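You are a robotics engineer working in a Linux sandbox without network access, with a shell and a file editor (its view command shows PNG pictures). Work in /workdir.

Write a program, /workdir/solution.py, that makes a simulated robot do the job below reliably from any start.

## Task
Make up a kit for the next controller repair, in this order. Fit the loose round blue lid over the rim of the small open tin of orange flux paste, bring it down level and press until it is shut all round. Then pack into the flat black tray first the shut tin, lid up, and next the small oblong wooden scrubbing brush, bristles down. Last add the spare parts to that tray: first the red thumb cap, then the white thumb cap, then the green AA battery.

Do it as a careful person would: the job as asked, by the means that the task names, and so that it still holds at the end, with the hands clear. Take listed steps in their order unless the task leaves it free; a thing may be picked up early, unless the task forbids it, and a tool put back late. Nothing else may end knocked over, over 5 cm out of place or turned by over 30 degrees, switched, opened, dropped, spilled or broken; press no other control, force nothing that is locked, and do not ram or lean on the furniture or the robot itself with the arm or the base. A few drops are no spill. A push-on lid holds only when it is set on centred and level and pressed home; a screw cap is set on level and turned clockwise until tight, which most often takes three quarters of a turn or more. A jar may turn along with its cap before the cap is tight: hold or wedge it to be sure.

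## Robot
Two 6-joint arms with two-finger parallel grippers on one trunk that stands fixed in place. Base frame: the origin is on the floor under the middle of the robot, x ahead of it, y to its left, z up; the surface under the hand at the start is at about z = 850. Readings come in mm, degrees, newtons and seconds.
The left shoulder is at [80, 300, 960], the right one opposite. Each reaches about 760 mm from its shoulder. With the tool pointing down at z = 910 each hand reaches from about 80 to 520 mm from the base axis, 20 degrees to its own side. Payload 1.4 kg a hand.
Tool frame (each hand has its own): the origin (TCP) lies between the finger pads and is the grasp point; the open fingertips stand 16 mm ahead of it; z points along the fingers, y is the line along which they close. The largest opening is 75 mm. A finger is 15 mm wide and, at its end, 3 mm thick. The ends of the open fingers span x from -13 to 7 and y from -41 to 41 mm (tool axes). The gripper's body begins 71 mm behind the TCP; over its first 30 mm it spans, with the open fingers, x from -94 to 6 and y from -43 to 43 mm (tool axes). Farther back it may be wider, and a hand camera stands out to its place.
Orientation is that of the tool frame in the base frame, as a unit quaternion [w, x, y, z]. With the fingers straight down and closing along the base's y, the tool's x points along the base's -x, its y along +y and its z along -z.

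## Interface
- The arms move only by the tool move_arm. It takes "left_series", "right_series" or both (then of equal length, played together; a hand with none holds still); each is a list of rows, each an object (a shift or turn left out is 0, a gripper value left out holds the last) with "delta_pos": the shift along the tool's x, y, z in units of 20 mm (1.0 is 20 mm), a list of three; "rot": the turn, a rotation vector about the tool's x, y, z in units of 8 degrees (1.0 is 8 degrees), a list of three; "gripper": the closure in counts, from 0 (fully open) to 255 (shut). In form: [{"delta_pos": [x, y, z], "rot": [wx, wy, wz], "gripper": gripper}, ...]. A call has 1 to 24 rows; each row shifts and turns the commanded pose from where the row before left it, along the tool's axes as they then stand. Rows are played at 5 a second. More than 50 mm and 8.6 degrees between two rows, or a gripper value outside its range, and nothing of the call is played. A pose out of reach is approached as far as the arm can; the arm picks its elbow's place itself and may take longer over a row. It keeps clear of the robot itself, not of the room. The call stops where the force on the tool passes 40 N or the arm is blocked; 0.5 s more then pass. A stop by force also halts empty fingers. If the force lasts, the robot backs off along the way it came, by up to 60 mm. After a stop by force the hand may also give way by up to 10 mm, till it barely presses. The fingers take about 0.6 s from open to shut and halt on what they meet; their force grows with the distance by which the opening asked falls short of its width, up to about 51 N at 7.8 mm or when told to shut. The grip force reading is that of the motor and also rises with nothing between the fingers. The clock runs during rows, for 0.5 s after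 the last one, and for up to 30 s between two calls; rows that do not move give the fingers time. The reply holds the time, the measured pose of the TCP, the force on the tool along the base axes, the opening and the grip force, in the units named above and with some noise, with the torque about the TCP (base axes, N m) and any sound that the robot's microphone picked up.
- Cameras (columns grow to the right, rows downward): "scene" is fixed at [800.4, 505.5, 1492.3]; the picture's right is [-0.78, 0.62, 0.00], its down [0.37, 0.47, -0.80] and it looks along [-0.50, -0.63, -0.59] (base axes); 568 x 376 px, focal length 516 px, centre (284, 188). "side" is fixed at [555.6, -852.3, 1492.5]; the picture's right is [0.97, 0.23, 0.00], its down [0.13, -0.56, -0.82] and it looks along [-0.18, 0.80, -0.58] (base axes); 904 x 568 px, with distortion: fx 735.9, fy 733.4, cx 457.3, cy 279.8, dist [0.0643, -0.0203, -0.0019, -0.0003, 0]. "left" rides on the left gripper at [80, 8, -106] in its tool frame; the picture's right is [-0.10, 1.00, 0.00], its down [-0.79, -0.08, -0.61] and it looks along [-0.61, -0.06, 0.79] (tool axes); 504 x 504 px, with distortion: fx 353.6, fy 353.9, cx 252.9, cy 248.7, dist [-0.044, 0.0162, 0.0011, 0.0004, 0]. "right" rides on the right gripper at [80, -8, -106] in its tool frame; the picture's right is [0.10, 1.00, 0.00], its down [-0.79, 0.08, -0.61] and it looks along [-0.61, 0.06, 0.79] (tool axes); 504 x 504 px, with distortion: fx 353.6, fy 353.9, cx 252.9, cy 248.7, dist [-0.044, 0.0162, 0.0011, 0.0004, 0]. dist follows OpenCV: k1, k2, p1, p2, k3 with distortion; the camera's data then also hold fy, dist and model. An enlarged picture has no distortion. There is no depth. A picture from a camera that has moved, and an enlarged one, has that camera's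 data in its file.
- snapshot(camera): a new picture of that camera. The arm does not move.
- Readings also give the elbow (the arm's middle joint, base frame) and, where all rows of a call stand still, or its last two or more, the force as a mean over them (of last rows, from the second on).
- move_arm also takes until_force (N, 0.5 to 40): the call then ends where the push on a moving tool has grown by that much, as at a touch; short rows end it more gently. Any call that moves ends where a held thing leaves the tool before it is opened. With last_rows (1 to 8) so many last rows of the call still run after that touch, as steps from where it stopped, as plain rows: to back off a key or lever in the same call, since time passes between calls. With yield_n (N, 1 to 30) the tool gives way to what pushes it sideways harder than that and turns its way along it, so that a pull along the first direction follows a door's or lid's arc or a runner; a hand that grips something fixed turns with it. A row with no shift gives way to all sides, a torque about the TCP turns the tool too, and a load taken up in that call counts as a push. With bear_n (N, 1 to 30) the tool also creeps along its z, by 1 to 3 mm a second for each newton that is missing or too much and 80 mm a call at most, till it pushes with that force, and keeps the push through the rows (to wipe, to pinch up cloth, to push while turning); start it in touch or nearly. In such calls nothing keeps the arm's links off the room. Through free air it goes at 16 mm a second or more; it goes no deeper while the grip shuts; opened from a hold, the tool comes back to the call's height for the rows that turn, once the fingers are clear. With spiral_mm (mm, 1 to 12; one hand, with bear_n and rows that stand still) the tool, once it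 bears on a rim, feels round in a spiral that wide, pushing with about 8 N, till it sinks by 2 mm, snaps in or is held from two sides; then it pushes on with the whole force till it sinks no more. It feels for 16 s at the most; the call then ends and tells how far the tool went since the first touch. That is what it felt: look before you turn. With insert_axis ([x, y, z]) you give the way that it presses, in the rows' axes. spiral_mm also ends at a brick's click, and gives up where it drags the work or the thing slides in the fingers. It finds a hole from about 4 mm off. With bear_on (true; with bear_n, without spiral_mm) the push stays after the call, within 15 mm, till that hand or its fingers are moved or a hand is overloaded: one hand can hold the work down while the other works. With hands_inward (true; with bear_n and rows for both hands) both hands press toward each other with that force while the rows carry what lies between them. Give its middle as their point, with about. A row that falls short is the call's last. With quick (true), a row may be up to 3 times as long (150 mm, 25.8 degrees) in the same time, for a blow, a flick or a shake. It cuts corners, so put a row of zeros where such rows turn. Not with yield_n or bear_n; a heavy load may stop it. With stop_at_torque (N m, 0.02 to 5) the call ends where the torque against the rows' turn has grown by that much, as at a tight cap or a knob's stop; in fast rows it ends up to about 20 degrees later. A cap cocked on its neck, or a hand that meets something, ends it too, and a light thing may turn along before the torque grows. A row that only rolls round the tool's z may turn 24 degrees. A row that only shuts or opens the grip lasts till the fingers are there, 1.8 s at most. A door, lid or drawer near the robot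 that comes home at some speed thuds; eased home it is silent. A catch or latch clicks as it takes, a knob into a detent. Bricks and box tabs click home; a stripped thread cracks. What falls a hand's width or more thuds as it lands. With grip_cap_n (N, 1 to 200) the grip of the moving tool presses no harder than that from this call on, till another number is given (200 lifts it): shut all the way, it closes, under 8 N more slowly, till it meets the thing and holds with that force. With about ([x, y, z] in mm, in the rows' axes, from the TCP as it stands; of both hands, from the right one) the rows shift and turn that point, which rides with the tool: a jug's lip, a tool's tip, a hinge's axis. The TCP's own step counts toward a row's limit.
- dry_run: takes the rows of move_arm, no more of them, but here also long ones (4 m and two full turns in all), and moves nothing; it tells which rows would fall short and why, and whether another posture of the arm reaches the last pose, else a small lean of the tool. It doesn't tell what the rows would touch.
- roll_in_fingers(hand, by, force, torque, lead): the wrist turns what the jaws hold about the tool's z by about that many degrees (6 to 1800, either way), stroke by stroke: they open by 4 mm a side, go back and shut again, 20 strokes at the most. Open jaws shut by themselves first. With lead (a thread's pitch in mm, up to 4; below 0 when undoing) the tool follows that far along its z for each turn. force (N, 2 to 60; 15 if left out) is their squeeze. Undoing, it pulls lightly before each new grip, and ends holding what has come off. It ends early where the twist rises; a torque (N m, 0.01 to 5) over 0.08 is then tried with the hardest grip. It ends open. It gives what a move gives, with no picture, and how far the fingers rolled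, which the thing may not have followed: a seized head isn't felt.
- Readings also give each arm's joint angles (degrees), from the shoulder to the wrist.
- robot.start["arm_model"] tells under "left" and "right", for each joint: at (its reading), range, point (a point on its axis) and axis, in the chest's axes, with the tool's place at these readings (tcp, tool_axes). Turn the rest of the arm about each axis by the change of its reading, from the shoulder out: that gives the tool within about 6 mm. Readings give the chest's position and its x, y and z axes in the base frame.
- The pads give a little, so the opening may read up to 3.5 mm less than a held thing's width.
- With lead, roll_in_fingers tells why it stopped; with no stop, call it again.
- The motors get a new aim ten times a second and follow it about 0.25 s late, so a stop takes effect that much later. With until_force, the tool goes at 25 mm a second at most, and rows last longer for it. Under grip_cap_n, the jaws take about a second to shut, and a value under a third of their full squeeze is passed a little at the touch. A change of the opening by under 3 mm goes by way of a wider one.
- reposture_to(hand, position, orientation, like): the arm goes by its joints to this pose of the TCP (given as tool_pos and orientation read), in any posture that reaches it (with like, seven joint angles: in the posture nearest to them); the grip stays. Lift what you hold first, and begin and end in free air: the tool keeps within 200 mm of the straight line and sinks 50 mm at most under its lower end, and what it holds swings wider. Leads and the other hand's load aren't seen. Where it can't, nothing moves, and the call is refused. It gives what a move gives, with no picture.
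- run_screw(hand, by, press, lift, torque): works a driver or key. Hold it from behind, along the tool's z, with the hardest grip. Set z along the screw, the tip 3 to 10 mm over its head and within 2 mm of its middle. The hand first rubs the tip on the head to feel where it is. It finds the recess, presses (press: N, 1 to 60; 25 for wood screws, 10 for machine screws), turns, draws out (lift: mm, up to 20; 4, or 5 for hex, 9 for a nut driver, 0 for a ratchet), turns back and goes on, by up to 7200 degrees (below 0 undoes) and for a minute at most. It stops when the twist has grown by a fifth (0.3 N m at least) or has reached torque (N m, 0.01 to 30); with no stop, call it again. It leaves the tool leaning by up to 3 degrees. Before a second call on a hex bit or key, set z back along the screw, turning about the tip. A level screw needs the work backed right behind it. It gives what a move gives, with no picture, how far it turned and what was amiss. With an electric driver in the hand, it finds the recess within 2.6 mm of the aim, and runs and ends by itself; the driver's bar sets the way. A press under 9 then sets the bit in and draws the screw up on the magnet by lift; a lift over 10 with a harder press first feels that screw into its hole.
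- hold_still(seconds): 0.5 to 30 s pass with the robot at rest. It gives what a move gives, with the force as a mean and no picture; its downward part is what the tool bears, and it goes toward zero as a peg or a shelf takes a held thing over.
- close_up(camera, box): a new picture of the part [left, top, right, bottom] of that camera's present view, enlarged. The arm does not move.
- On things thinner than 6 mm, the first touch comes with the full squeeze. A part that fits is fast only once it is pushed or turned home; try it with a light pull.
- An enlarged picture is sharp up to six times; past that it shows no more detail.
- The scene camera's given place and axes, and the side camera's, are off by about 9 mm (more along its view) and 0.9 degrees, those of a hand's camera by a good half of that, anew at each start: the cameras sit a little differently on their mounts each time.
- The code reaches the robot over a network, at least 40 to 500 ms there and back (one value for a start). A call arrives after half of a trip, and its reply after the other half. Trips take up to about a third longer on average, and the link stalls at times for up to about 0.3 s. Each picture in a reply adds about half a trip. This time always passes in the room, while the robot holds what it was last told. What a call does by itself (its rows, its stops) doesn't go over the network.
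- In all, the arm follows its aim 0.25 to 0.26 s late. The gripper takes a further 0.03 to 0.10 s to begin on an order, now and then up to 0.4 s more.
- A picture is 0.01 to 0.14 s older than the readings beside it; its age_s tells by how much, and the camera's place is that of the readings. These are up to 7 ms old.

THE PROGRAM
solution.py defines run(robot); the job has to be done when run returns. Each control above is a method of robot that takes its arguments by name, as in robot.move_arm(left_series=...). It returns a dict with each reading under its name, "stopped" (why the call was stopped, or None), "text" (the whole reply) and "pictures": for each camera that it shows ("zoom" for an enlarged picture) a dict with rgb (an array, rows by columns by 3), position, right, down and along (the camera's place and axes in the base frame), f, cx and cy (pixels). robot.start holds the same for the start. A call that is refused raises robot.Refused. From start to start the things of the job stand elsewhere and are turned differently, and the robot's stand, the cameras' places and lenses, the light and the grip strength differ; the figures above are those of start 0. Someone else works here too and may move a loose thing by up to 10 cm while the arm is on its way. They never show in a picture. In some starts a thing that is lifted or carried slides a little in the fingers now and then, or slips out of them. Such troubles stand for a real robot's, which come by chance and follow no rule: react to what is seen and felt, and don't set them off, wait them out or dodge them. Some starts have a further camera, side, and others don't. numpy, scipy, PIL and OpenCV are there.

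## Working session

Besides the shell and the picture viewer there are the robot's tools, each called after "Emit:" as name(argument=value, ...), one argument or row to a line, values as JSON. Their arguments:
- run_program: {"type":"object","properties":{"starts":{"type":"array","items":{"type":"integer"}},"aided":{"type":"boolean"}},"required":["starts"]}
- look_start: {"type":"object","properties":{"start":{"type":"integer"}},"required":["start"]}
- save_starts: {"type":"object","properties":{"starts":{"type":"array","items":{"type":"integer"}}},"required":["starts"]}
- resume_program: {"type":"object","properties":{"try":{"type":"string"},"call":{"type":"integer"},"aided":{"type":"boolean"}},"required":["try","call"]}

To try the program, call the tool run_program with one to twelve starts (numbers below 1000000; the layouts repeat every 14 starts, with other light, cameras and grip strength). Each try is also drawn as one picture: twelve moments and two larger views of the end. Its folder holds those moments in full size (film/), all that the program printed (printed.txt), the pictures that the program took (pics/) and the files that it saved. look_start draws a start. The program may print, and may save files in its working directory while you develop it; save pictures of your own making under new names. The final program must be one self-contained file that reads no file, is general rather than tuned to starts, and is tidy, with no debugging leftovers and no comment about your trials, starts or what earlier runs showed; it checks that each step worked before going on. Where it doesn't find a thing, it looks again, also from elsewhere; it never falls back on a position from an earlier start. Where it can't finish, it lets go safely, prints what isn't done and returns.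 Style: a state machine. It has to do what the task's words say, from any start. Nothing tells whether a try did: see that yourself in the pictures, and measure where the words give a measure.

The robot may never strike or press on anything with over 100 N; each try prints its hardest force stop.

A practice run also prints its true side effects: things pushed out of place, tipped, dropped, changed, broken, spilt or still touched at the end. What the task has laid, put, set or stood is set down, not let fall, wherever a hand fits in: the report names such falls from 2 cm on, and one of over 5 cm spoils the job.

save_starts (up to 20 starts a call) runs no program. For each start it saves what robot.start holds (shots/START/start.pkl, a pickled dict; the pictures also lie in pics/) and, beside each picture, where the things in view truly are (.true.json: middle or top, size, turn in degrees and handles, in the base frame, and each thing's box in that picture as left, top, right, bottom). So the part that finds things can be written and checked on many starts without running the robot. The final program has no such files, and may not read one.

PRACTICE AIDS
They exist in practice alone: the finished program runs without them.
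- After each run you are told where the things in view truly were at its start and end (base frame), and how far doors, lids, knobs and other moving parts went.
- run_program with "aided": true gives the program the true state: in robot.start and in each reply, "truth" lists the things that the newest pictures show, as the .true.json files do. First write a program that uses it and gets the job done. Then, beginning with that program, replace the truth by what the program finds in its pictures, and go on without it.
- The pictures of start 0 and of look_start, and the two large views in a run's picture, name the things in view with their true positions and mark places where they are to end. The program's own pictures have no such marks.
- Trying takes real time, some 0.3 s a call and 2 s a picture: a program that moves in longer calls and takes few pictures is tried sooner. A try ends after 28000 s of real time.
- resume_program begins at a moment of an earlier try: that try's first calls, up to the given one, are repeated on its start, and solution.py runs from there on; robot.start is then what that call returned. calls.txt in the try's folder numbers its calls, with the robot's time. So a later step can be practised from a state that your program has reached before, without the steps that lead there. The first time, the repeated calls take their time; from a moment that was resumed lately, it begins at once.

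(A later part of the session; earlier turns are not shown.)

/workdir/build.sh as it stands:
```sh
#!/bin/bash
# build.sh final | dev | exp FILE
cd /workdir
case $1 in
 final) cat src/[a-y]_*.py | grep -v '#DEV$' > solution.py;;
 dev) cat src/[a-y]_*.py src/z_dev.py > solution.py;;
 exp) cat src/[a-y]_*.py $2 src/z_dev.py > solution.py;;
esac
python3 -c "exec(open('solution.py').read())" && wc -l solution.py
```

```bash
cd /workdir && cat src/d_arm.py
```

```text
# ---------------------------------------------------------------------------- the arms

HEADING, LEAN, ROLL = 3, 4, 5
FULL_OPENING = 75.0
VIEWING_HEIGHT = 130.0
TRAVEL_HEIGHT = 60.0   # of the empty hand
CARRY_HEIGHT = 43.0    # of the foot of a load
PINCH = np.array([0.0, 0.0, 10.5])
FINGER_OUTLINE = np.array([[6.3, 18.0, -37.1], [6.2, 7.56, -11.7], [6.1, 2.82, 15.4], [6.1, 0.0, 15.4],
                           [-4.7, 0.0, 15.3], [-17.9, 0.0, 1.0], [-35.2, 1.1, -19.0]])


class Setback(Exception):
    """A step did not work out and has to be taken up afresh."""


def tool_pose(stances):
    """Poses from stances: x, y and z of the point between the fingertips, heading, forward lean and roll."""
    stances = np.asarray(stances, float)
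    angles = stances[..., [HEADING, ROLL, LEAN]] * [1, 1, -1]
    axes = Rotation.from_euler("ZXY", angles, degrees=True).as_matrix() * [-1, 1, -1]
    return frame(stances[..., :3] - axes @ PINCH, axes)


def stance_of(poses):
    angles = Rotation.from_matrix(poses[..., :3, :3] * [-1, 1, -1]).as_euler("ZXY", degrees=True)
    return np.concatenate([poses[..., :3, :3] @ PINCH + poses[..., :3, 3], angles[..., [0, 2, 1]] * [1, -1, 1]], -1)


def tip_drop(lean):
    """How far the lowest corner of the fingertips lies under the point between them."""
    return toward(lean) @ [5.0, 6.1]


def both_fingers(points, opening):
    return np.array([(points + [0, opening / 2, 0]) * [1, side, 1] for side in (1, -1)])


def fit_mount(picture, mount):
    """The twist by which a hand camera sits off its stated mount, from the outline of the open fingers."""
    view = View(picture, np.eye(4))
    first, second = carry(inv(mount), both_fingers(FINGER_OUTLINE, FULL_OPENING))
    samples = (8, 8, 1, 3, 6, 6)
    lines = [*zip(first, first[1:], samples), *zip(second[1:], second, samples)]
    trials = frame(grid(np.arange(-14, 14.1, 0.8), np.arange(-14, 14.1, 0.8), np.arange(-22, 23, 2)))
    sighting = fit_lines(view, view.channel((-1, 0, 0)), lines, np.eye(4), trials, [4, 4, 7, 0.35, 0.35, 0.35])
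    note('mount', twist_between(np.eye(4), inv(sighting.pose)), sighting.misfit)  #DEV
    return twist_between(np.eye(4), inv(sighting.pose)) if sighting and sighting.misfit < 1 else None


class Linkage:
    """An arm's links: where its joints lie at a tool pose, and how much room they have left."""

    def __init__(self, model, chest):
        used = np.any(model["axis"], axis=1)
        base, shoulder, elbow, knuckle, hinge, flange = carry(chest, model["point"])[used]
        tool = chest @ frame(model["tcp"], np.transpose(model["tool_axes"]))
        wrist = flange + tool[:3, 2] * ((hinge - flange) @ tool[:3, 2])
        self.base = np.r_[base[:2], shoulder[2]]
        self.offset, self.upper, self.fore, self.link = norm(
            np.diff([self.base, shoulder, elbow, knuckle, wrist], axis=0), axis=1)
        self.wrist = carry(inv(tool), wrist)
        limits, readings = np.array(model["range"])[used, 1], np.array(model["at"])[used]
        self.most_bend = angle_between(knuckle - elbow, wrist - knuckle) + limits[3] - readings[3]
        self.most_twist = limits[5]
        self.most_stretch = self.upper + self.fore - 9   # a straighter arm shakes

    def joints(self, poses):
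        """A point on each joint's axis, and the axes."""
        along = poses[..., :3, 2]
        wrist = poses[..., :3, :3] @ self.wrist + poses[..., :3, 3]
        outward = unit((wrist - self.base) * [1, 1, 0])
        across = np.cross(UP, outward)
        hinge = unit(np.cross(along, across))
        knuckle = wrist - self.link * np.cross(across, hinge)
        shoulder = self.base + self.offset * outward
        span = knuckle - shoulder
        stretch = norm(span, axis=-1, keepdims=True)
        ahead = (stretch ** 2 + self.upper ** 2 - self.fore ** 2) / (2 * stretch)
        rise = np.sqrt(np.maximum(self.upper ** 2 - ahead ** 2, 0))
        elbow = shoulder + (span * ahead + np.cross(span, across) * rise) / stretch
        return (self.base, shoulder, elbow, knuckle, wrist, wrist), (UP, across, across, across, hinge, along)

    def slack(self, poses):
        """Roughly how many mm the poses lie inside the arm's reach."""
        (_, shoulder, elbow, knuckle, wrist, _), axes = self.joints(poses)
        return np.min([self.most_stretch - norm(knuckle - shoulder, axis=-1),
                       2 * (self.most_bend - 4 - angle_between(knuckle - elbow, wrist - knuckle)),
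                       2 * (self.most_twist - 6 - angle_between(axes[4], -poses[..., :3, 0]))], axis=0)

    def drawn_in(self, pose):
        """The pose, drawn toward the shoulder by as much as it would overstretch the arm."""
        (_, shoulder, _, knuckle, _, _), _ = self.joints(pose)
        span = knuckle - shoulder
        return shifted(pose, *unit(span[:2]) * min(self.most_stretch - norm(span), 0))

    def slopes(self, pose, rider=None):
        """The twist of the tool, or of a frame that rides with it, per degree of each joint and per mm of shift."""
        point = (pose if rider is None else rider)[:3, 3]
        turns = [np.r_[np.cross(np.radians(axis), point - origin), axis] for origin, axis in zip(*self.joints(pose))]
        return np.c_[np.transpose(turns), np.eye(6, 3)]

    def turns(self, start, end):
        """How far each joint turns between two poses that lie close together."""
        return np.linalg.lstsq(self.slopes(end)[:, :6], twist_between(start, end), rcond=1e-3)[0]


class Calibration:
    """A Kalman filter over the errors in an arm's readings and the places of the things it has seen."""

    SPREAD = np.array([0.6, 0.7, 0.8, 1.6, 1.6, 3.0, 1.0, 1.0, 2.0])
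    DRIFT = np.array([0.03, 0.05, 0.05, 0.1, 0.1, 0.1, 0.4, 0.4, 0.4])

    def __init__(self):
        self.slots = {}
        self.state = np.zeros(9)
        self.spread = np.diag(self.SPREAD ** 2)

    @property
    def errors(self):
        return self.state[:9]

    def forget(self, thing):
        self.slots.pop(thing, None)

    def update(self, thing, sighting, foot, slopes):
        """Take in a sighting of a thing that stands level at a height. Gives its pose, or None if it does not."""
        self.spread[:9, :9] += np.diag(self.DRIFT ** 2)
        is_new = thing not in self.slots
        if is_new:
            self.slots[thing] = len(self.state) + np.arange(2)
            self.state = np.r_[self.state, sighting.pose[:2, 3]]
            self.spread = block_diag(self.spread, 1e4 * np.eye(2))
        slot, yaw = self.slots[thing], yaw_of(sighting.pose)
        model = np.zeros((5, len(self.state)))
        model[:, :9], model[:2, slot] = slopes[:5], -np.eye(2)
        gap = twist_between(sighting.pose, level_frame(*self.state[slot], foot, yaw))[:5]
        weight = inv(model @ self.spread @ model.T + sighting.spread[:5, :5] + 0.3 * np.eye(5))
        note('  calib', thing.name, 'new' if is_new else '', gap, 'chi', gap @ weight @ gap, 'mis', sighting.misfit)  #DEV
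        if gap @ weight @ gap > 30:
            self.forget(thing)
            return None if is_new else self.update(thing, sighting, foot, slopes)
        gain = self.spread @ model.T @ weight
        self.state += gain @ gap
        self.spread -= gain @ model @ self.spread
        return level_frame(*self.state[slot], foot, yaw + slopes[5] @ gain[:9] @ gap)


class Arm:
    """One arm with its gripper and camera. Its poses are corrected for the errors found so far."""

    START_HEIGHT = 36.0
    JOINT_PACE = 4.0   # degrees a row
    FRICTION_LAG = np.array([0.12, 0.6, 0.4, 0.22, 0.22, 0.25])   # by so much each joint trails its command
    STIFFNESS = np.array([80.0, 80.0, 80.0, 10.0, 10.0, 10.0])    # in N m per radian

    def __init__(self, robot, side):
        start = robot.start
        self.robot, self.side = robot, side
        self.origin = UP * ((start["left_tool_pos"][2] + start["right_tool_pos"][2]) / 2 - self.START_HEIGHT)
        chest = frame(start["chest position"] - self.origin, np.transpose(start["chest axes"]))
        self.linkage = Linkage(start["arm_model"][side], chest)
        self.base = self.linkage.base[:2]
        self.calibration = Calibration()
        self.lag = np.zeros(6)
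        self.read(start)
        self.stated_mount = inv(self.reading) @ self.camera_pose(start["pictures"][side])
        self.mount_fits = []
        self.load = self.hold = None
        aside = 38 * np.sign(self.base[1])
        self.rest = tool_pose([*self.base + 300 * toward(aside), 100, aside, 10, 0])

    def read(self, reply):
        turn = Rotation.from_quat(np.roll(reply[f"{self.side}_orientation"], -1))
        self.reading = frame(reply[f"{self.side}_tool_pos"] - self.origin, turn.as_matrix())
        self.opening = reply[f"{self.side}_grip_width"]

    def camera_pose(self, picture):
        axes = Rotation.from_matrix(np.transpose([picture["right"], picture["down"], picture["along"]]))
        return frame(picture["position"] - self.origin, axes.as_matrix())

    def error_at(self, pose):
        return self.linkage.slopes(pose) @ self.calibration.errors

    @property
    def pose(self):
        return nudge(self.reading, self.error_at(self.reading))

    @property
    def load_pose(self):
        return self.pose @ inv(self.hold)

    @property
    def mount(self):
        return self.stated_mount @ nudge(np.eye(4), np.median(self.mount_fits or [np.zeros(6)], axis=0))

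    def play(self, rows, **options):
        """Play rows, and give the text of the reply."""
        reply = self.robot.move_arm(**{f"{self.side}_series": rows}, **options)
        self.read(reply)
        if reply["stopped"]:
            self.lag = np.zeros(6)
            raise Setback(f"the {self.side} arm was stopped: {reply['stopped']}")
        return reply["text"]

    def wait(self):
        self.read(self.robot.hold_still(seconds=1.0))

    def follow(self, commands):
        steps = (twist_between(np.eye(4), inv(start) @ end) for start, end in pairwise(commands))
        return self.play([{"delta_pos": (step[:3] / 20).tolist(), "rot": (step[3:] / 8).tolist()} for step in steps])

    def take_up_lag(self, start, end, gain):
        """Update by how much each joint trails its command, and give the command that ends at a pose."""
        shoulder_load = norm(end[:2, 3] - self.base) / 480
        most = self.FRICTION_LAG * [1, shoulder_load, 1, 1, 1, 1]
        self.lag = np.clip(self.lag + gain * self.linkage.turns(start, end), -most, most)
        return nudge(end, self.linkage.slopes(end)[:, :6] @ self.lag)

    def move(self, goal, pace=30.0):
        """Go straight to a pose by at most so many mm a row, easing in and out so as not to shake the arm."""
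        self.check_grip()
        goal = self.linkage.drawn_in(goal)
        way, step = np.linspace(stance_of(self.pose), stance_of(goal), 20, retstep=True)
        least = max(norm(step[:3]) / pace, norm(step[3:]) / 5.5)
        clock = np.cumsum([0] + [max(least, *abs(self.linkage.turns(*pair)) / self.JOINT_PACE)
                                 for pair in pairwise(tool_pose(way))])
        for first, last in pairwise(np.linspace(0, clock[-1], int(clock[-1] / 21) + 2)):
            speeds = np.convolve(np.ones(int(last - first) + 1), [0, 1, 2, 2, 1])
            times = first + (last - first) * speeds.cumsum() / speeds.sum()
            stances = np.transpose([np.interp(times, clock, column) for column in way.T])
            aims = [nudge(pose, -self.error_at(pose)) for pose in tool_pose(stances)]
            self.follow([self.take_up_lag(*pair, 5.0) for pair in pairwise(aims[:1] + aims)])
        self.take_up_lag(self.pose, goal, 1.0)
        note('  move', self.side, way[-1], 'off', stance_of(self.pose) - way[-1], 'F', _LOG[-1][2][self.side + '_contact_force'], 'w', self.opening)  #DEV

    def settle(self, goal, tolerance, tries=3, pace=8.0):
        """Go to a pose, and make up for what the soft joints fall short by."""
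        for _ in range(tries):
            gap = stance_of(self.linkage.drawn_in(goal)) - stance_of(self.pose)
            if max(norm(gap[:3]), norm(gap[3:]) / 1.5) < tolerance:
                break
            self.move(goal, pace)

    def clear_of_things(self, pose):
        """The pose, raised as far as the hand and its load need to pass over the things on the bench."""
        lack = CARRY_HEIGHT - (pose @ inv(self.hold))[2, 3] if self.load else TRAVEL_HEIGHT - stance_of(pose)[2]
        return shifted(pose, z=max(lack, 0))

    def lift(self):
        self.settle(self.clear_of_things(self.pose), 3.5, 2, pace=12.0)

    def travel(self, goal):
        """Go to a pose by a way that leads over the things on the bench."""
        if apart(self.pose, goal) > 15 or norm(twist_between(self.pose, goal)[3:]) > 15:
            self.lift()
            self.move(self.clear_of_things(goal), 20.0 if self.load else 35.0)
        self.settle(goal, 4.0, 2, pace=15.0)

    def grip(self, opening, force=30):
        counts = int(np.clip(round(255 * (1 - opening / FULL_OPENING)), 0, 255))
        self.play([{"gripper": counts}, {}], grip_cap_n=force)
        note('  grip', opening, force, '->', self.opening, stance_of(self.pose))  #DEV

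    def press(self, force):
        """Bear straight down on the load by bending each soft joint, and ease off. Tell whether it snapped."""
        levers = np.degrees(self.linkage.slopes(self.pose, self.load_pose)[2, :6]) / 1000
        bends = np.degrees(-force * levers / self.STIFFNESS)
        ramp = [self.reading]
        for _ in range(9):
            ramp.append(nudge(ramp[-1], self.linkage.slopes(ramp[-1])[:, :6] @ bends / 9))
        text = self.follow(ramp + ramp[-1:] * 5 + ramp[::-1])
        self.take_up_lag(self.reading, ramp[0], 1.0)
        note('  press', force, stance_of(self.pose), 'snap' in text, tru('lid', 'tin'))  #DEV
        return "snap" in text

    def view_of(self, picture):
        pose = self.pose
        view = View(picture, pose @ self.mount)
        roots = [[6, 45, -72], [6, 0, -72], [-60, 0, -72]]
        for finger in both_fingers(np.vstack([FINGER_OUTLINE, roots]), self.opening):
            view.hide(carry(pose, finger), 0.5)
        return view

    def take(self, picture):
        self.reading = self.camera_pose(picture) @ inv(self.stated_mount)
        return self.view_of(picture)

    def snapshot(self):
        picture = self.robot.snapshot(camera=self.side)["pictures"][self.side]
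        if len(self.mount_fits) < 5 and self.opening > FULL_OPENING - 1:
            fit = fit_mount(picture, self.stated_mount)
            if fit is not None:
                self.mount_fits.append(fit)
        return self.take(picture)

    def close_up(self, thing, pose):
        """An enlarged picture round a thing at a pose, or None if the camera does not face it."""
        box = self.view_of(self.robot.start["pictures"][self.side]).box_round(carry(pose, thing.points), 12)
        return box and self.take(self.robot.close_up(camera=self.side, box=box)["pictures"]["zoom"])

    def past_load(self, view):
        if view and self.load:
            view.hide(carry(self.load_pose, self.load.points), 1.0)
        return view

    def has_load(self):
        return self.load is not None and self.opening > 0.5 * self.load.grip_width

    def check_grip(self):
        if self.load and not self.has_load():
            raise Setback(f"the {self.load.name} is not in the fingers")

    def check_load(self):
        """Make sure that the load is still held, and see whether it has slid in the fingers."""
        self.check_grip()
        view = self.close_up(self.load, self.load_pose)
        sighting = view and best_of(measure(self.load, view, shifted(self.load_pose, z=-slide), 10.0, held=True)
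                                    for slide in (0, 6, 12))
        note('  load', sighting and (twist_between(self.load_pose, sighting.pose), sighting.misfit, place_of(sighting.pose), round(tilt_of(sighting.pose), 1)), tru(self.load.name))  #DEV
        if sighting:
            self.hold = inv(sighting.pose) @ self.pose
```

```bash
cd /workdir && cat src/e_plan.py src/f_bench.py
```

```text
# ---------------------------------------------------------------------------- planning

LEANS = np.arange(10, 56, 5.0)
FINGER_POINTS = np.array([[6, 3, 15.4], [-5, 3, 15.3], [6, 4.5, 6], [-11, 3, 8], [6, 6, -3], [-18, 3, 1],
                          [6, 7.5, -12], [-27, 4, -9], [6, 12, -24], [6, 18, -37], [6, 24, -50]])
BODY_POINTS = np.vstack([grid([6], [-43, 0, 43], [-71]), grid([91], [-20, 20], [-101]), grid([103], [-20, 20], [-117])])


def footprint(thing, pose):
    """An obstacle: the ends of a line on the bench, the radius round it, and its height."""
    half = toward(yaw_of(pose)) * (thing.size[0] - thing.size[1]) / 2
    return pose[:2, 3] - half, pose[:2, 3] + half, thing.size[1] / 2, pose[2, 3] + thing.size[2]


def tray_walls(tray):
    corners = carry(tray, np.c_[CORNERS * (TRAY_HALF - TRAY_WALL / 2), np.zeros(len(CORNERS))])[:, :2]
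    return [(start, end, TRAY_WALL / 2, TRAY_HEIGHT) for start, end in pairwise(corners)]


def clearance(points, obstacles):
    """For each set of points, the least distance to any obstacle."""
    least = np.full(len(points), 999.0)
    for start, end, radius, height in obstacles:
        offsets, line = points[..., :2] - start, end - start
        along = np.clip(offsets @ line / max(line @ line, 1e-6), 0, 1)
        beside = norm(offsets - along[..., None] * line, axis=-1) - radius
        least = np.minimum(least, np.maximum(beside, 2 * (points[..., 2] - height)).min(1))
    return least


def room_round(thing, poses, obstacles):
    spine = grid(np.unique(np.linspace(-0.5, 0.5, 7) * (thing.size[0] - thing.size[1])), [0], [-99])
    return clearance(carry(poses, spine), obstacles) - thing.size[1] / 2


def approach_opening(thing):
    return min(FULL_OPENING, thing.size[1] * 1.6 + 12)


def release_opening(thing):
    return min(FULL_OPENING, thing.size[1] + 14)


def shortfall(values, wanted):
    return np.maximum(wanted - values, 0) ** 2


def crowding(hands, opening, obstacles):
    """The cost of hand poses for coming close to other things, with the fingers open or closing."""
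    points = [*both_fingers(FINGER_POINTS, opening), *both_fingers(FINGER_POINTS[:4], 0.6 * opening)]
    fingers = carry(hands, np.vstack(points))
    room = np.minimum(clearance(fingers, obstacles), clearance(carry(hands, BODY_POINTS), obstacles) - 10)
    return shortfall(room, 12) / 8 + 3 * shortfall(room, 3)


def effort(arm, hands, opening, obstacles):
    """How awkward hand poses are: near the end of the reach, twisted, close to the bench or crowded."""
    slack = np.minimum(arm.linkage.slack(hands), arm.linkage.slack(shifted(hands, z=CARRY_HEIGHT)) + 10)
    stances = stance_of(hands)
    twist = wrap(stances[:, HEADING] - bearing(stances[:, :2] - arm.base))
    tips = carry(hands, np.vstack(both_fingers(FINGER_POINTS[:2], opening)))
    return (shortfall(slack, 25) / 100 + shortfall(slack, 3) + (twist / 40) ** 2 + (stances[:, ROLL] / 10) ** 2
            + shortfall(carry(hands, BODY_POINTS)[..., 2].min(1), 20) / 6 + shortfall(tips[..., 2].min(1), 0)
            + crowding(hands, opening, obstacles))


def possible_holds(thing):
    """Holds on a thing, the lean of each, and how much less secure each is than the best."""
    if thing.oblong:
        shifts = np.linspace(-1, 1, 7) * (thing.size[0] / 2 - 20)
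        shift, skew, end, lean = grid(shifts, np.arange(-30, 31, 5), [0, 180], LEANS).T
    else:
        shift, skew, end, lean = grid([0], [0], np.arange(0, 360, 5), LEANS).T
    holds = tool_pose(np.c_[shift, 0 * shift, thing.grip_height + tip_drop(lean), end + skew, lean, 0 * lean])
    return holds, lean, (shift / 8) ** 2 + (skew / 6) ** 2 + ((lean - 20) / 14) ** 2 + shortfall(-lean, -40) / 25


def squared(hold):
    """The hold on an oblong thing once the closing fingers have centred it and turned it in line with them."""
    along, _, height, heading, lean, _ = stance_of(hold)
    return tool_pose([along, 0, height, 180 * round(heading / 180), lean, 0])


@dataclass
class Grasp:
    arm: Arm
    hold: np.ndarray
    cost: float = 0.0


def plan_grasps(arms, thing, pose, obstacles):
    """For each arm and lean the best way to take a thing, unless it is much worse than another."""
    holds, leans, risks = possible_holds(thing)
    grasps = []
    for arm in arms:
        turns_first = norm((stance_of(pose @ holds) - stance_of(arm.pose))[:, 3:], axis=1) > 4
        costs = risks + effort(arm, pose @ holds, approach_opening(thing), obstacles) + 1.5 * turns_first
        choices = (np.where(leans == lean, costs, np.inf).argmin() for lean in LEANS)
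        grasps += [Grasp(arm, holds[choice], costs[choice]) for choice in choices]
    return [grasp for grasp in grasps if grasp.cost < min(other.cost for other in grasps) + 40]


class Slots:
    """The ways to put a thing in the tray: for each a grasp, a pose and a cost."""

    def __init__(self, thing, grasps, tray, obstacles):
        self.thing = thing
        inside = TRAY_HALF - TRAY_WALL - thing.size[1] / 2 - 7
        x, y, turn = grid(*(np.linspace(-half, half, 15) for half in inside), np.arange(-75, 76, 15)).T
        spots = carry(tray, np.c_[x, y, 0 * x])[:, :2]
        poses, costs = [], []
        for grasp in grasps:
            yaws = bearing(spots - grasp.arm.base) + turn - stance_of(grasp.hold)[HEADING]
            poses.append(level_frame(*spots.T, TRAY_FLOOR, yaws))
            costs.append(grasp.cost + self.tightness(poses[-1], obstacles)
                         + effort(grasp.arm, poses[-1] @ grasp.hold, release_opening(thing), obstacles))
        which, where = np.nonzero(np.array(costs) < np.min(costs) + 12)
        self.grasps = [grasps[index] for index in which]
        self.poses, self.costs = np.array(poses)[which, where], np.array(costs)[which, where]
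        self.hands = self.poses @ np.array([grasp.hold for grasp in self.grasps])
        self.regions = (np.round(x / 30) + 100 * np.round(y / 30))[where]

    def tightness(self, poses, obstacles):
        room = room_round(self.thing, poses, obstacles)
        return shortfall(room, 14) / 6 + 10 * shortfall(room, 4)

    def best_beside(self, obstacles):
        """The cheapest way, as index and cost, for each region of the tray when more things lie in it."""
        costs = (self.costs + self.tightness(self.poses, obstacles)
                 + crowding(self.hands, release_opening(self.thing), obstacles))
        order = costs.argsort()
        return [(index, costs[index]) for index in order[np.unique(self.regions[order], return_index=True)[1]]]


def plan_packing(queue):
    """The grasp and the pose in the tray for the first of a queue of Slots that leave room for the others."""
    beam = [(0.0, [])]
    for slots in queue:
        grown = []
        for total, picks in beam:
            laid = [footprint(earlier.thing, earlier.poses[pick]) for earlier, pick in zip(queue, picks)]
            grown += [(total + cost, picks + [pick]) for pick, cost in slots.best_beside(laid)]
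        beam = sorted(grown)[:30]
    note('plan', beam[0][0], [(q.grasps[i].arm.side, round(stance_of(q.grasps[i].hold)[LEAN]), round(q.costs[i])) for q, i in zip(queue, beam[0][1])], stance_of(queue[0].grasps[beam[0][1][0]].hold))  #DEV
    pick = beam[0][1][0]
    return queue[0].grasps[pick], queue[0].poses[pick]


def plan_seat(arm, hold, tin, obstacles):
    """The best pose on the tin for the lid held in a given way, and its cost."""
    seats = level_frame(*tin[:2, 3], LID_SEAT, np.arange(0, 360, 5))
    costs = effort(arm, seats @ hold, FULL_OPENING, obstacles)
    return seats[costs.argmin()], costs.min()


def plan_hooking(arm, seat, obstacles):
    """Poses that fit the lid: tilted, its low edge goes down beside the rim, draws the tin in, and levels out."""
    steps = ((6, 12, 22), (6, 12, 15), (-6, 12, 14.5), (-10, 4, 12.5), (-10.5, 0, 11))   # offset, tilt, low edge

    def lid_poses(side):
        low = np.r_[toward(bearing(seat[:2, 3] - arm.base) + side), 0]
        return np.array([nudge(on_floor(seat, edge + LID_BORE * np.sin(np.radians(tilt))),
                               np.r_[offset * low, tilt * np.cross(UP, low)]) for offset, tilt, edge in steps])

    def cost(poses):
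        return (effort(arm, poses @ arm.hold, FULL_OPENING, obstacles).mean()
                + shortfall(room_round(LID, poses[-1:], obstacles), 25).sum() / 20)

    return min(lid_poses(90), lid_poses(-90), key=cost)


def viewing_pose(arm, point):
    """A pose from which the hand camera looks steeply down on a point, clear of the fingers."""
    heading = bearing(point - arm.base)
    lean, short = grid(np.arange(15, 36, 5), np.arange(20, 300, 10)).T
    back = VIEWING_HEIGHT * np.tan(np.radians(lean)) + short
    poses = tool_pose(np.c_[point - back[:, None] * toward(heading),
                            np.tile([VIEWING_HEIGHT, heading], (len(lean), 1)), lean, 0 * lean])
    return poses[(shortfall(arm.linkage.slack(poses), 15) + short + 3 * lean).argmin()]


# ---------------------------------------------------------------------------- keeping track of the bench


class Bench:
    """Where the tray and the things were last seen, and the ways of looking for them."""

    def __init__(self, robot):
        self.robot = robot
        self.arms = [Arm(robot, side) for side in ("left", "right")]
        self.poses = {}
        self.askew = set()   # things that do not stand level on the bench or the tray's floor
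        self.tray = None

    def obstacles(self, *but):
        things = [footprint(thing, pose) for thing, pose in self.poses.items() if thing not in but]
        return things + tray_walls(self.tray)

    def floor_under(self, pose):
        return TRAY_FLOOR * (abs((inv(self.tray) @ pose)[:2, 3]) < TRAY_HALF).all()

    def is_packed(self, thing):
        spread = abs(carry(inv(self.tray) @ self.poses[thing], thing.points)[:, :2])
        return thing not in self.askew and (spread < TRAY_HALF + 6).all()

    def expect(self, thing, pose):
        """Note that a thing has been handled and should now be near a pose."""
        self.poses[thing] = on_floor(pose, self.floor_under(pose))
        for arm in self.arms:
            arm.calibration.forget(thing)

    def record(self, thing, pose):
        """Note a thing's pose; of those that look alike, take the one turned least from the last."""
        turn = yaw_of(self.poses.get(thing, pose)) - yaw_of(pose)
        self.poses[thing] = pose @ level_frame(0, 0, 0, turn - thing.oblong * wrap(turn, 180))

    def park(self, but=None):
        for arm in self.arms:
            if arm is not but and apart(arm.pose, arm.rest) > 30:
                arm.travel(arm.rest)

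    def arms_for(self, point):
        """The arms, that one first which is better placed to look at a point."""
        return sorted(self.arms, key=lambda arm: norm(point - arm.base) + norm(point - arm.pose[:2, 3]) / 4)

    def face(self, arm, point):
        self.park(but=arm)
        arm.travel(viewing_pose(arm, point))

    def fixed_views(self):
        self.park()
        names = [name for name in ("side", "scene") if name in self.robot.start["pictures"]]
        pictures = [self.robot.snapshot(camera=name)["pictures"][name] for name in names]
        return [View(picture, self.arms[0].camera_pose(picture)) for picture in pictures]

    def survey(self, things):
        """Get rough places of things from the fixed cameras, and tell whether a hand camera finds the tray."""
        views = self.fixed_views()
        for thing in things:
            found = [match for view in views for match in candidates(thing, view)]
            if found and thing not in self.poses:
                self.poses[thing] = on_floor(min(found, key=lambda match: match.misfit).pose)
        trays = [find_tray(view, WORK_AREA.mean(0), 280, range(0, 180, 3), 3.0) for view in views]
        guesses = [pose for pose, _ in sorted(trays, key=lambda tray: -tray[1].sum())]
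        note('overview', {t.name: place_of(p) for t, p in self.poses.items()}, [(place_of(t[0]), t[1]) for t in trays])  #DEV
        if self.tray is None:
            self.tray = guesses[0]
        for point in chain((guess[:2, 3] for guess in guesses), SWEEP):
            arm = self.arms_for(point)[0]
            self.face(arm, point)
            if self.see_tray(arm, point):
                return True
        return False

    def see_tray(self, arm, point):
        """Look for the tray round a point with a hand camera. What lies in it moves along."""
        view = arm.past_load(arm.snapshot())
        rough, _ = find_tray(view, point, 130, range(0, 180, 3), 2.5)
        fits = [find_tray(view, guess[:2, 3], span, yaw_of(guess) + np.arange(-4, 5), 1.5)
                for guess, span in ((self.tray, 18), (rough, 6))]
        pose, walls = fits[int(fits[1][1].sum() > fits[0][1].sum() + 0.3)]
        if min(walls[:2].max(), walls[2:].max()) < 0.2 or walls.sum() < 1:
            return False
        pose = trace_tray(view, pose)
        note('  tray', place_of(pose), walls, 'wide', place_of(fits[1][0]), fits[1][1], tru('tray'))  #DEV
        change = pose @ level_frame(0, 0, 0, 90 * round((yaw_of(self.tray) - yaw_of(pose)) / 90)) @ inv(self.tray)
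        self.poses.update({thing: change @ old for thing, old in self.poses.items() if self.floor_under(old)})
        self.tray = pose
        self.see_neighbours(view, arm.load)
        return True

    def see_neighbours(self, view, *but):
        """Refresh the places of the other things that a hand picture shows clearly."""
        for thing, old in self.poses.items():
            matches = [] if thing in but else candidates(thing, view, self.floor_under(old))
            near = [match.pose for match in matches
                    if match.misfit < 0.4 and apart(match.pose, old) < 130 and view.looks_down_on(match.pose)]
            if near:
                self.record(thing, on_floor(near[0], self.floor_under(near[0])))

    def examine(self, arm, thing, guess):
        """Measure a thing in a close-up round a guess at its pose, and tell whether it is there."""
        view = arm.past_load(arm.close_up(thing, guess))
        if not view:
            return False
        for other, pose in self.poses.items():
            if other not in (thing, arm.load) and apart(pose, view.pose) < apart(guess, view.pose) - 25:
                view.hide(carry(pose, other.points), 2.0)
        sighting = measure(thing, view, guess) or measure_tipped(thing, view, guess)
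        if not sighting:
            note('  examine failed', thing.name, place_of(guess), tru(thing.name))  #DEV
            return False
        if tilt_of(sighting.pose) > 60:
            middle = carry(sighting.pose, thing.size[2] / 2 * UP)
            pose, askew = level_frame(*middle - 14 * UP), middle[2] > 24
            note('  TOPPLED', middle)  #DEV
        else:
            slopes = arm.linkage.slopes(arm.pose, sighting.pose)
            level = arm.calibration.update(thing, sighting, self.floor_under(sighting.pose), slopes)
            pose, askew = (sighting.pose, True) if level is None else (level, False)
        self.record(thing, pose)
        self.askew = self.askew | {thing} if askew else self.askew - {thing}
        note('seen', thing.name, place_of(self.poses[thing]), f'ASKEW {tilt_of(pose):.0f}' * int(askew), tru(thing.name))  #DEV
        return True

    def see(self, arm, thing):
        """Look for a thing with a hand camera from where it is."""
        view = arm.past_load(arm.snapshot())
        guesses = [match for match in candidates(thing, view, 0, HEIGHT_LEEWAY) if view.looks_down_on(match.pose)]
        if thing in self.poses:
            guesses.append(Sighting(self.poses[thing], None, 1.3))
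            guesses.sort(key=lambda guess: guess.misfit + apart(guess.pose, self.poses[thing]) / 250)
        if not any(self.examine(arm, thing, guess.pose) for guess in guesses[:4]):
            note('NOT SEEN', thing.name, tru(thing.name))  #DEV
            return False
        view.pose = arm.pose @ arm.mount
        self.see_neighbours(view, thing, arm.load)
        return True

    def outlooks(self, thing):
        """Arms and points to look at: where the thing was, where the fixed cameras suggest, and all over."""
        if thing in self.poses:
            point = self.poses[thing][:2, 3]
            yield from ((arm, point) for arm in self.arms_for(point) if norm(point - arm.base) < 750)
        found = [match for view in self.fixed_views() for match in candidates(thing, view)[:2]]
        for point in chain((match.pose[:2, 3] for match in sorted(found, key=lambda match: match.misfit)), SWEEP):
            yield self.arms_for(point)[0], point

    def find(self, thing):
        """Look for a thing until a hand camera has measured it."""
        for arm, point in self.outlooks(thing):
            self.face(arm, point)
            if self.see(arm, thing):
                return
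        raise Setback(f"the {thing.name} was not found")
```

```bash
cd /workdir && cat src/g_job.py src/z_dev.py x5.py
```

```text
# ---------------------------------------------------------------------------- the job


class State(Enum):
    SURVEY = auto()
    FIND_LID = auto()
    FIND_NEXT = auto()
    APPROACH = auto()
    GRASP = auto()
    ALIGN_LID = auto()
    FIT_LID = auto()
    PRESS_LID = auto()
    CHECK_LID = auto()
    CARRY = auto()
    SET_DOWN = auto()
    INSPECT = auto()
    RECOVER = auto()
    GIVE_UP = auto()
    DONE = auto()


class Job:
    """The state machine. Each state has a method of its name that acts, checks and gives the next state."""

    MOST_VISITS = 16     # of one state for one thing
    MOST_SETBACKS = 6    # with one thing

    def __init__(self, robot):
        self.troubles = (Setback, robot.Refused)
        self.bench = Bench(robot)
        self.arm = self.bench.arms[0]
        self.thing = LID
        self.hold = self.goal = None
        self.tray_known = self.tin_shut = self.has_fallen = False
        self.packed = []
        self.visits = Counter()

    def run(self):
        state = State.SURVEY
        while state is not State.DONE:
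            self.visits[state, self.thing] += 1
            if self.visits[state, self.thing] > (self.MOST_SETBACKS if state is State.RECOVER else self.MOST_VISITS):
                state = State.GIVE_UP
            note('==', state.name, self.thing.name)  #DEV
            try:
                state = getattr(self, state.name.lower())()
            except self.troubles as trouble:
                note('SETBACK', trouble, tru(self.thing.name))  #DEV
                print(f"{state.name}: {trouble}")
                state = State.RECOVER

    def resume(self):
        return State.SURVEY if not self.tray_known else State.FIND_NEXT if self.tin_shut else State.FIND_LID

    def waiting(self):
        return [thing for thing in PACKING_ORDER if thing not in self.packed]

    def grasps_on(self, thing):
        if self.arm.load is thing:
            return [Grasp(self.arm, self.arm.hold)]
        return plan_grasps(self.bench.arms, thing, self.bench.poses[thing], self.bench.obstacles(thing))

    def plan(self):
        """The grasp on the present thing and the pose that it is to go to, chosen to suit each other."""
        bench = self.bench
        if self.thing is LID:
            options = [(grasp, *plan_seat(grasp.arm, grasp.hold, bench.poses[TIN], bench.obstacles(LID, TIN)))
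                       for grasp in self.grasps_on(LID)]
            return min(options, key=lambda option: option[0].cost + option[2])[:2]
        things = [thing for thing in self.waiting() if thing in bench.poses]
        return plan_packing([Slots(thing, self.grasps_on(thing), bench.tray, bench.obstacles(*things[:rank + 1]))
                             for rank, thing in enumerate(things)])

    def hindrance(self):
        """How much other things are in the way of the chosen grasp."""
        hand = self.bench.poses[self.thing] @ self.hold
        return crowding(hand[None], approach_opening(self.thing), self.bench.obstacles(self.thing))[0]

    def let_go(self):
        arm = self.arm
        self.bench.expect(arm.load, arm.load_pose)
        arm.grip(max(release_opening(arm.load), arm.opening + 10))
        arm.load = None
        arm.lift()
        arm.grip(FULL_OPENING)

    def lower_to(self, place):
        """Take the load over a place and bring it gently down there."""
        arm = self.arm
        arm.travel(arm.clear_of_things(place @ arm.hold))
        arm.check_load()
        arm.settle(shifted(place, z=TRAY_HEIGHT + 5) @ arm.hold, 2.5)
        arm.move(shifted(place, z=3) @ arm.hold, pace=6.0)
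        arm.settle(shifted(place, z=-1) @ arm.hold, 1.5, 2, pace=3.0)
        note('  down', place_of(arm.load_pose), tru(arm.load.name))  #DEV

    def free_hand(self):
        """Put back what the hand still holds, and lift it clear."""
        arm = self.arm
        arm.wait()
        if arm.has_load():
            self.lower_to(self.bench.poses[arm.load])
            self.let_go()
        elif arm.load:
            self.bench.expect(arm.load, arm.load_pose)
            self.has_fallen = arm.load is not LID
            arm.load = None
        arm.lift()
        arm.grip(FULL_OPENING)

    # The states

    def survey(self):
        self.tray_known = self.bench.survey(() if self.tin_shut else (LID, TIN, TAPE, *PACKING_ORDER[1:]))
        if not self.tray_known:
            raise Setback("the tray was not found")
        return self.resume()

    def find_lid(self):
        """Find the lid, and the tin too unless the lid lies on it."""
        bench, self.thing = self.bench, LID
        bench.find(LID)
        if TIN not in bench.poses or LID not in bench.askew:
            bench.find(TIN)
        return State.APPROACH

    def find_next(self):
        """Find the next thing to pack. This also checks each set-down; what fell in is set down anew."""
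        if not self.waiting():
            return State.INSPECT
        self.thing = self.waiting()[0]
        self.bench.find(self.thing)
        if self.thing is SHUT_TIN and self.bench.poses[SHUT_TIN][2, 3] < -LID_SEAT / 2:
            return State.CHECK_LID
        has_fallen, self.has_fallen = self.has_fallen, False
        if not self.bench.is_packed(self.thing) or has_fallen and self.visits[State.RECOVER, self.thing] < 3:
            return State.APPROACH
        self.packed.append(self.thing)
        return State.FIND_NEXT

    def approach(self):
        """Hover just over the thing and look again, as it or its neighbours may have been moved meanwhile."""
        thing, bench = self.thing, self.bench
        grasp, _ = self.plan()
        self.arm, self.hold = grasp.arm, grasp.hold
        expected, hindrance = bench.poses[thing], self.hindrance()
        note('  slack', self.arm.linkage.slack(expected @ self.hold), 'hindrance', hindrance)  #DEV
        if self.arm.linkage.slack(expected @ self.hold) < -thing.size[0] / 4:
            raise Setback(f"the {thing.name} is out of reach")
        bench.park(but=self.arm)
        self.arm.travel(shifted(expected, z=thing.size[2] - thing.grip_height + 18) @ self.hold)
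        if not bench.see(self.arm, thing):
            return self.resume()
        as_planned = norm(twist_between(expected, bench.poses[thing])) < 8 and self.hindrance() < hindrance + 6
        return State.GRASP if as_planned else State.APPROACH

    def grasp(self):
        thing, arm, place = self.thing, self.arm, self.bench.poses[self.thing]
        hand = place @ self.hold
        arm.grip(approach_opening(thing))
        arm.settle(shifted(hand, z=thing.size[2] - thing.grip_height + 5), 2.5)
        arm.move(shifted(hand, z=3), pace=6.0)
        arm.settle(hand, 1.3, pace=3.0)
        arm.grip(0, thing.grip_force)
        if arm.opening > thing.grip_width + 8:
            arm.grip(approach_opening(thing))
            raise Setback(f"the fingers have met more than the {thing.name}")
        hold = inv(place) @ arm.pose
        arm.load, arm.hold = thing, squared(hold) if thing.oblong else hold
        arm.check_load()
        if thing is LID and place[2, 3] > LID_SEAT - 4 and tilt_of(place) < 5:
            return State.PRESS_LID
        arm.lift()
        arm.check_load()
        return State.ALIGN_LID if thing is LID else State.CARRY

    def align_lid(self):
        """Bring the lid over the tin, and see both in the hand camera."""
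        arm, bench = self.arm, self.bench
        _, self.goal = self.plan()
        hover = arm.clear_of_things(self.goal @ arm.hold)
        for distance, direction in ((12, 0), (70, -100), (70, 100)):
            arm.travel(shifted(hover, *distance * toward(stance_of(hover)[HEADING] + direction)))
            arm.check_load()
            if bench.see(arm, TIN):
                return State.FIT_LID if apart(arm.load_pose, bench.poses[TIN]) < 25 else State.ALIGN_LID
        raise Setback("the tin is not to be seen from the hand that holds the lid")

    def fit_lid(self):
        """Look once more from close by, hook the lid over the rim and bring it down level."""
        arm, bench = self.arm, self.bench
        arm.settle(level_frame(*bench.poses[TIN][:2, 3], TIN.size[2] + 16, yaw_of(self.goal)) @ arm.hold, 2.0)
        arm.check_load()
        if not bench.examine(arm, TIN, bench.poses[TIN]):
            return State.ALIGN_LID
        seat = level_frame(*bench.poses[TIN][:2, 3], LID_SEAT, yaw_of(self.goal))
        above, hooked, *rest = plan_hooking(arm, seat, bench.obstacles(LID, TIN))
        arm.settle(above @ arm.hold, 1.2, pace=5.0)
        note('  hook above', tru('lid', 'tin'))  #DEV
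        arm.settle(hooked @ arm.hold, 1.2, pace=2.0)
        note('  hook down', tru('lid', 'tin'))  #DEV
        for pose in rest:
            arm.move(pose @ arm.hold, pace=1.5)
            note('  hook', tru('lid', 'tin'))  #DEV
        bench.expect(TIN, arm.load_pose)
        return State.PRESS_LID

    def press_lid(self):
        """Press harder step by step until the lid snaps, as long as it lies level and goes down."""
        arm = self.arm
        for force, highest in ((8, LID_SEAT + 2.5), (19, LID_SEAT + 1.2), (28, LID_SEAT + 1.2)):
            if arm.press(force):
                break
            arm.check_load()
            if arm.load_pose[2, 3] > highest or tilt_of(arm.load_pose) > 5:
                arm.lift()
                return State.ALIGN_LID
        self.let_go()
        self.bench.expect(SHUT_TIN, self.bench.poses.pop(LID))
        return State.CHECK_LID

    def check_lid(self):
        """See from above that the lid lies level and at the height that it has on the shut tin."""
        bench = self.bench
        bench.find(SHUT_TIN)
        self.tin_shut = SHUT_TIN not in bench.askew
        if self.tin_shut:
            bench.poses.pop(TIN, None)
        else:
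            bench.expect(LID, bench.poses.pop(SHUT_TIN))
        return self.resume()

    def carry(self):
        """Take the load to the near side of the tray, and see where the tray and its contents are."""
        arm, centre = self.arm, self.bench.tray[:2, 3]
        heading = bearing(centre - arm.base)
        yaw = heading - stance_of(arm.hold)[HEADING]
        arm.travel(level_frame(*centre - 80 * toward(heading), CARRY_HEIGHT, yaw) @ arm.hold)
        self.tray_known = self.bench.see_tray(arm, centre)
        if not self.tray_known:
            raise Setback("the tray is not to be seen")
        return State.SET_DOWN if norm(self.bench.tray[:2, 3] - centre) < 30 else State.CARRY

    def set_down(self):
        _, self.goal = self.plan()
        note('slot', place_of(self.goal))  #DEV
        self.lower_to(self.goal)
        self.let_go()
        return State.FIND_NEXT

    def inspect(self):
        """See that all of the kit still lies in the tray, and take the hands clear."""
        for thing in reversed(PACKING_ORDER):
            self.bench.find(thing)
            if not self.bench.is_packed(thing):
                self.packed.remove(thing)
        if self.waiting():
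            return State.FIND_NEXT
        self.bench.park()
        print("The kit is made up.")
        return State.DONE

    def recover(self):
        self.free_hand()
        return self.resume()

    def give_up(self):
        for step in (self.free_hand, self.free_hand, self.bench.park):
            with suppress(*self.troubles):
                step()
        undone = [f"pack the {thing.name}" for thing in self.waiting()]
        print("Not done:", ", ".join(["shut the tin"] * (not self.tin_shut) + undone) or "the last check of the kit")
        return State.DONE


def run(robot):
    Job(robot).run()


# ---- development wrapper
import pickle as _pickle, traceback as _tb, time as _time
np.set_printoptions(suppress=True, linewidth=250, precision=1)
_LOG = []; _NOTES = []; _TRUTH = {}
_NAMES = {'flux tin': 'tin', 'flux tin lid': 'lid', 'insulating tape': 'tape', 'board brush': 'brush', 'aa battery': 'battery', 'board tray': 'tray'}
def note(*a):
    s = f'[{len(_LOG)}] ' + ' '.join(f'{x:.2f}' if isinstance(x, (float, np.floating)) else str(x) for x in a)
    _NOTES.append(s)
    if globals().get('_ECHO'): print(s)
def place_of(p): return np.r_[p[:3, 3], yaw_of(p)]
def _take(r):
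    caps = [t for t in r.get('truth', []) if t['name'] == 'spare thumb cap']
    if len(caps) == 2: _TRUTH['red'], _TRUTH['white'] = caps
    elif caps and 'red' in _TRUTH:
        _TRUTH[min(('red', 'white'), key=lambda k: norm(np.subtract(_TRUTH[k]['centre'], caps[0]['centre'])))] = caps[0]
    for t in r.get('truth', []):
        t['n'] = len(_LOG)
        if t['name'] in _NAMES: _TRUTH[_NAMES[t['name']]] = t
def tru(*keys):
    out = []
    for k in keys:
        k = {'blue lid': 'lid', 'open tin': 'tin', 'shut tin': 'lid', 'red thumb cap': 'red', 'white thumb cap': 'white', 'tape roll': 'tape'}.get(k, k)
        t = _TRUTH.get(k)
        if t: out.append(f"<{k}@{t['n']} {t.get('centre', t.get('top'))} yaw {t.get('yaw')} tilt {t.get('tilt')} z {t.get('foot_top_z')}>")
    return ' '.join(out)
class _Proxy:
    def __init__(s, robot): s._r = robot; s.start = robot.start; s.Refused = robot.Refused; _take(robot.start)
    def __getattr__(s, name):
        def call(**k):
            try: r = getattr(s._r, name)(**k)
            except s.Refused as e:
                _LOG.append((name, k, str(e))); note('REFUSED', name, e); raise
            rr = dict(r); rr['pictures'] = {c: {a: b for a, b in p.items() if a != 'rgb'} for c, p in r.get('pictures', {}).items()}
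            _LOG.append((name, k, rr)); _take(r)
            extra = [l for l in r['text'].split('\n') if not l.startswith(('t:', 'left_', 'right_', 'chest', 'left joints', 'right joints')) and 'times;' not in l and l != 'taken' and 'stops so far' not in l]
            if extra or r.get('stopped'): note('   TEXT', r.get('stopped'), extra)
            return r
        return call
_run = run
def run(robot):
    t0 = _time.process_time()
    try: _run(_Proxy(robot))
    except Exception: note(_tb.format_exc()); print(_tb.format_exc()[-700:])
    finally:
        if not globals().get('_ECHO'):
            st = dict(robot.start)
            _pickle.dump((st, _LOG), open('log.pkl', 'wb')); open('notes.txt', 'w').write('\n'.join(_NOTES) + '\n')
        print('calls', len(_LOG), 'pics', sum(n in ('snapshot', 'close_up') for n, _, _ in _LOG), 'cpu', round(_time.process_time() - t0))


# ---- recovery test: no side camera, and each thing is let go once at a random moment of its carry
_rng = np.random.default_rng()
_dropped = set()
_play, _init = Arm.play, Bench.__init__
def _play2(self, rows, **options):
    if self.load and self.load not in _dropped and not options and len(rows) > 6 and self.load_pose[2, 3] > 30 and _rng.random() < 0.6:
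        self.load in _dropped or _dropped.add(self.load)
        k = int(_rng.integers(1, len(rows) - 1))
        rows = [dict(r) for r in rows[:k + 2]] + [{}]
        rows[k]["gripper"] = int(max(0, 255 * (1 - (self.load.size[1] + 8) / 75)))
        with suppress(Setback):
            _play(self, rows)
        with suppress(Setback):
            _play(self, [{"gripper": 255}, {}])
        raise Setback(f"TEST DROP of the {self.load.name}")
    return _play(self, rows, **options)
def _init2(self, robot):
    robot.start = dict(robot.start, pictures={k: v for k, v in robot.start["pictures"].items() if k != "side"})
    _init(self, robot)
Arm.play, Bench.__init__ = _play2, _init2
```

```bash
cd /workdir && ./build.sh final && grep -n "note(\|DEV\|tru(" solution.py | head; cp -r src src_020
```

```text
1408 solution.py
```

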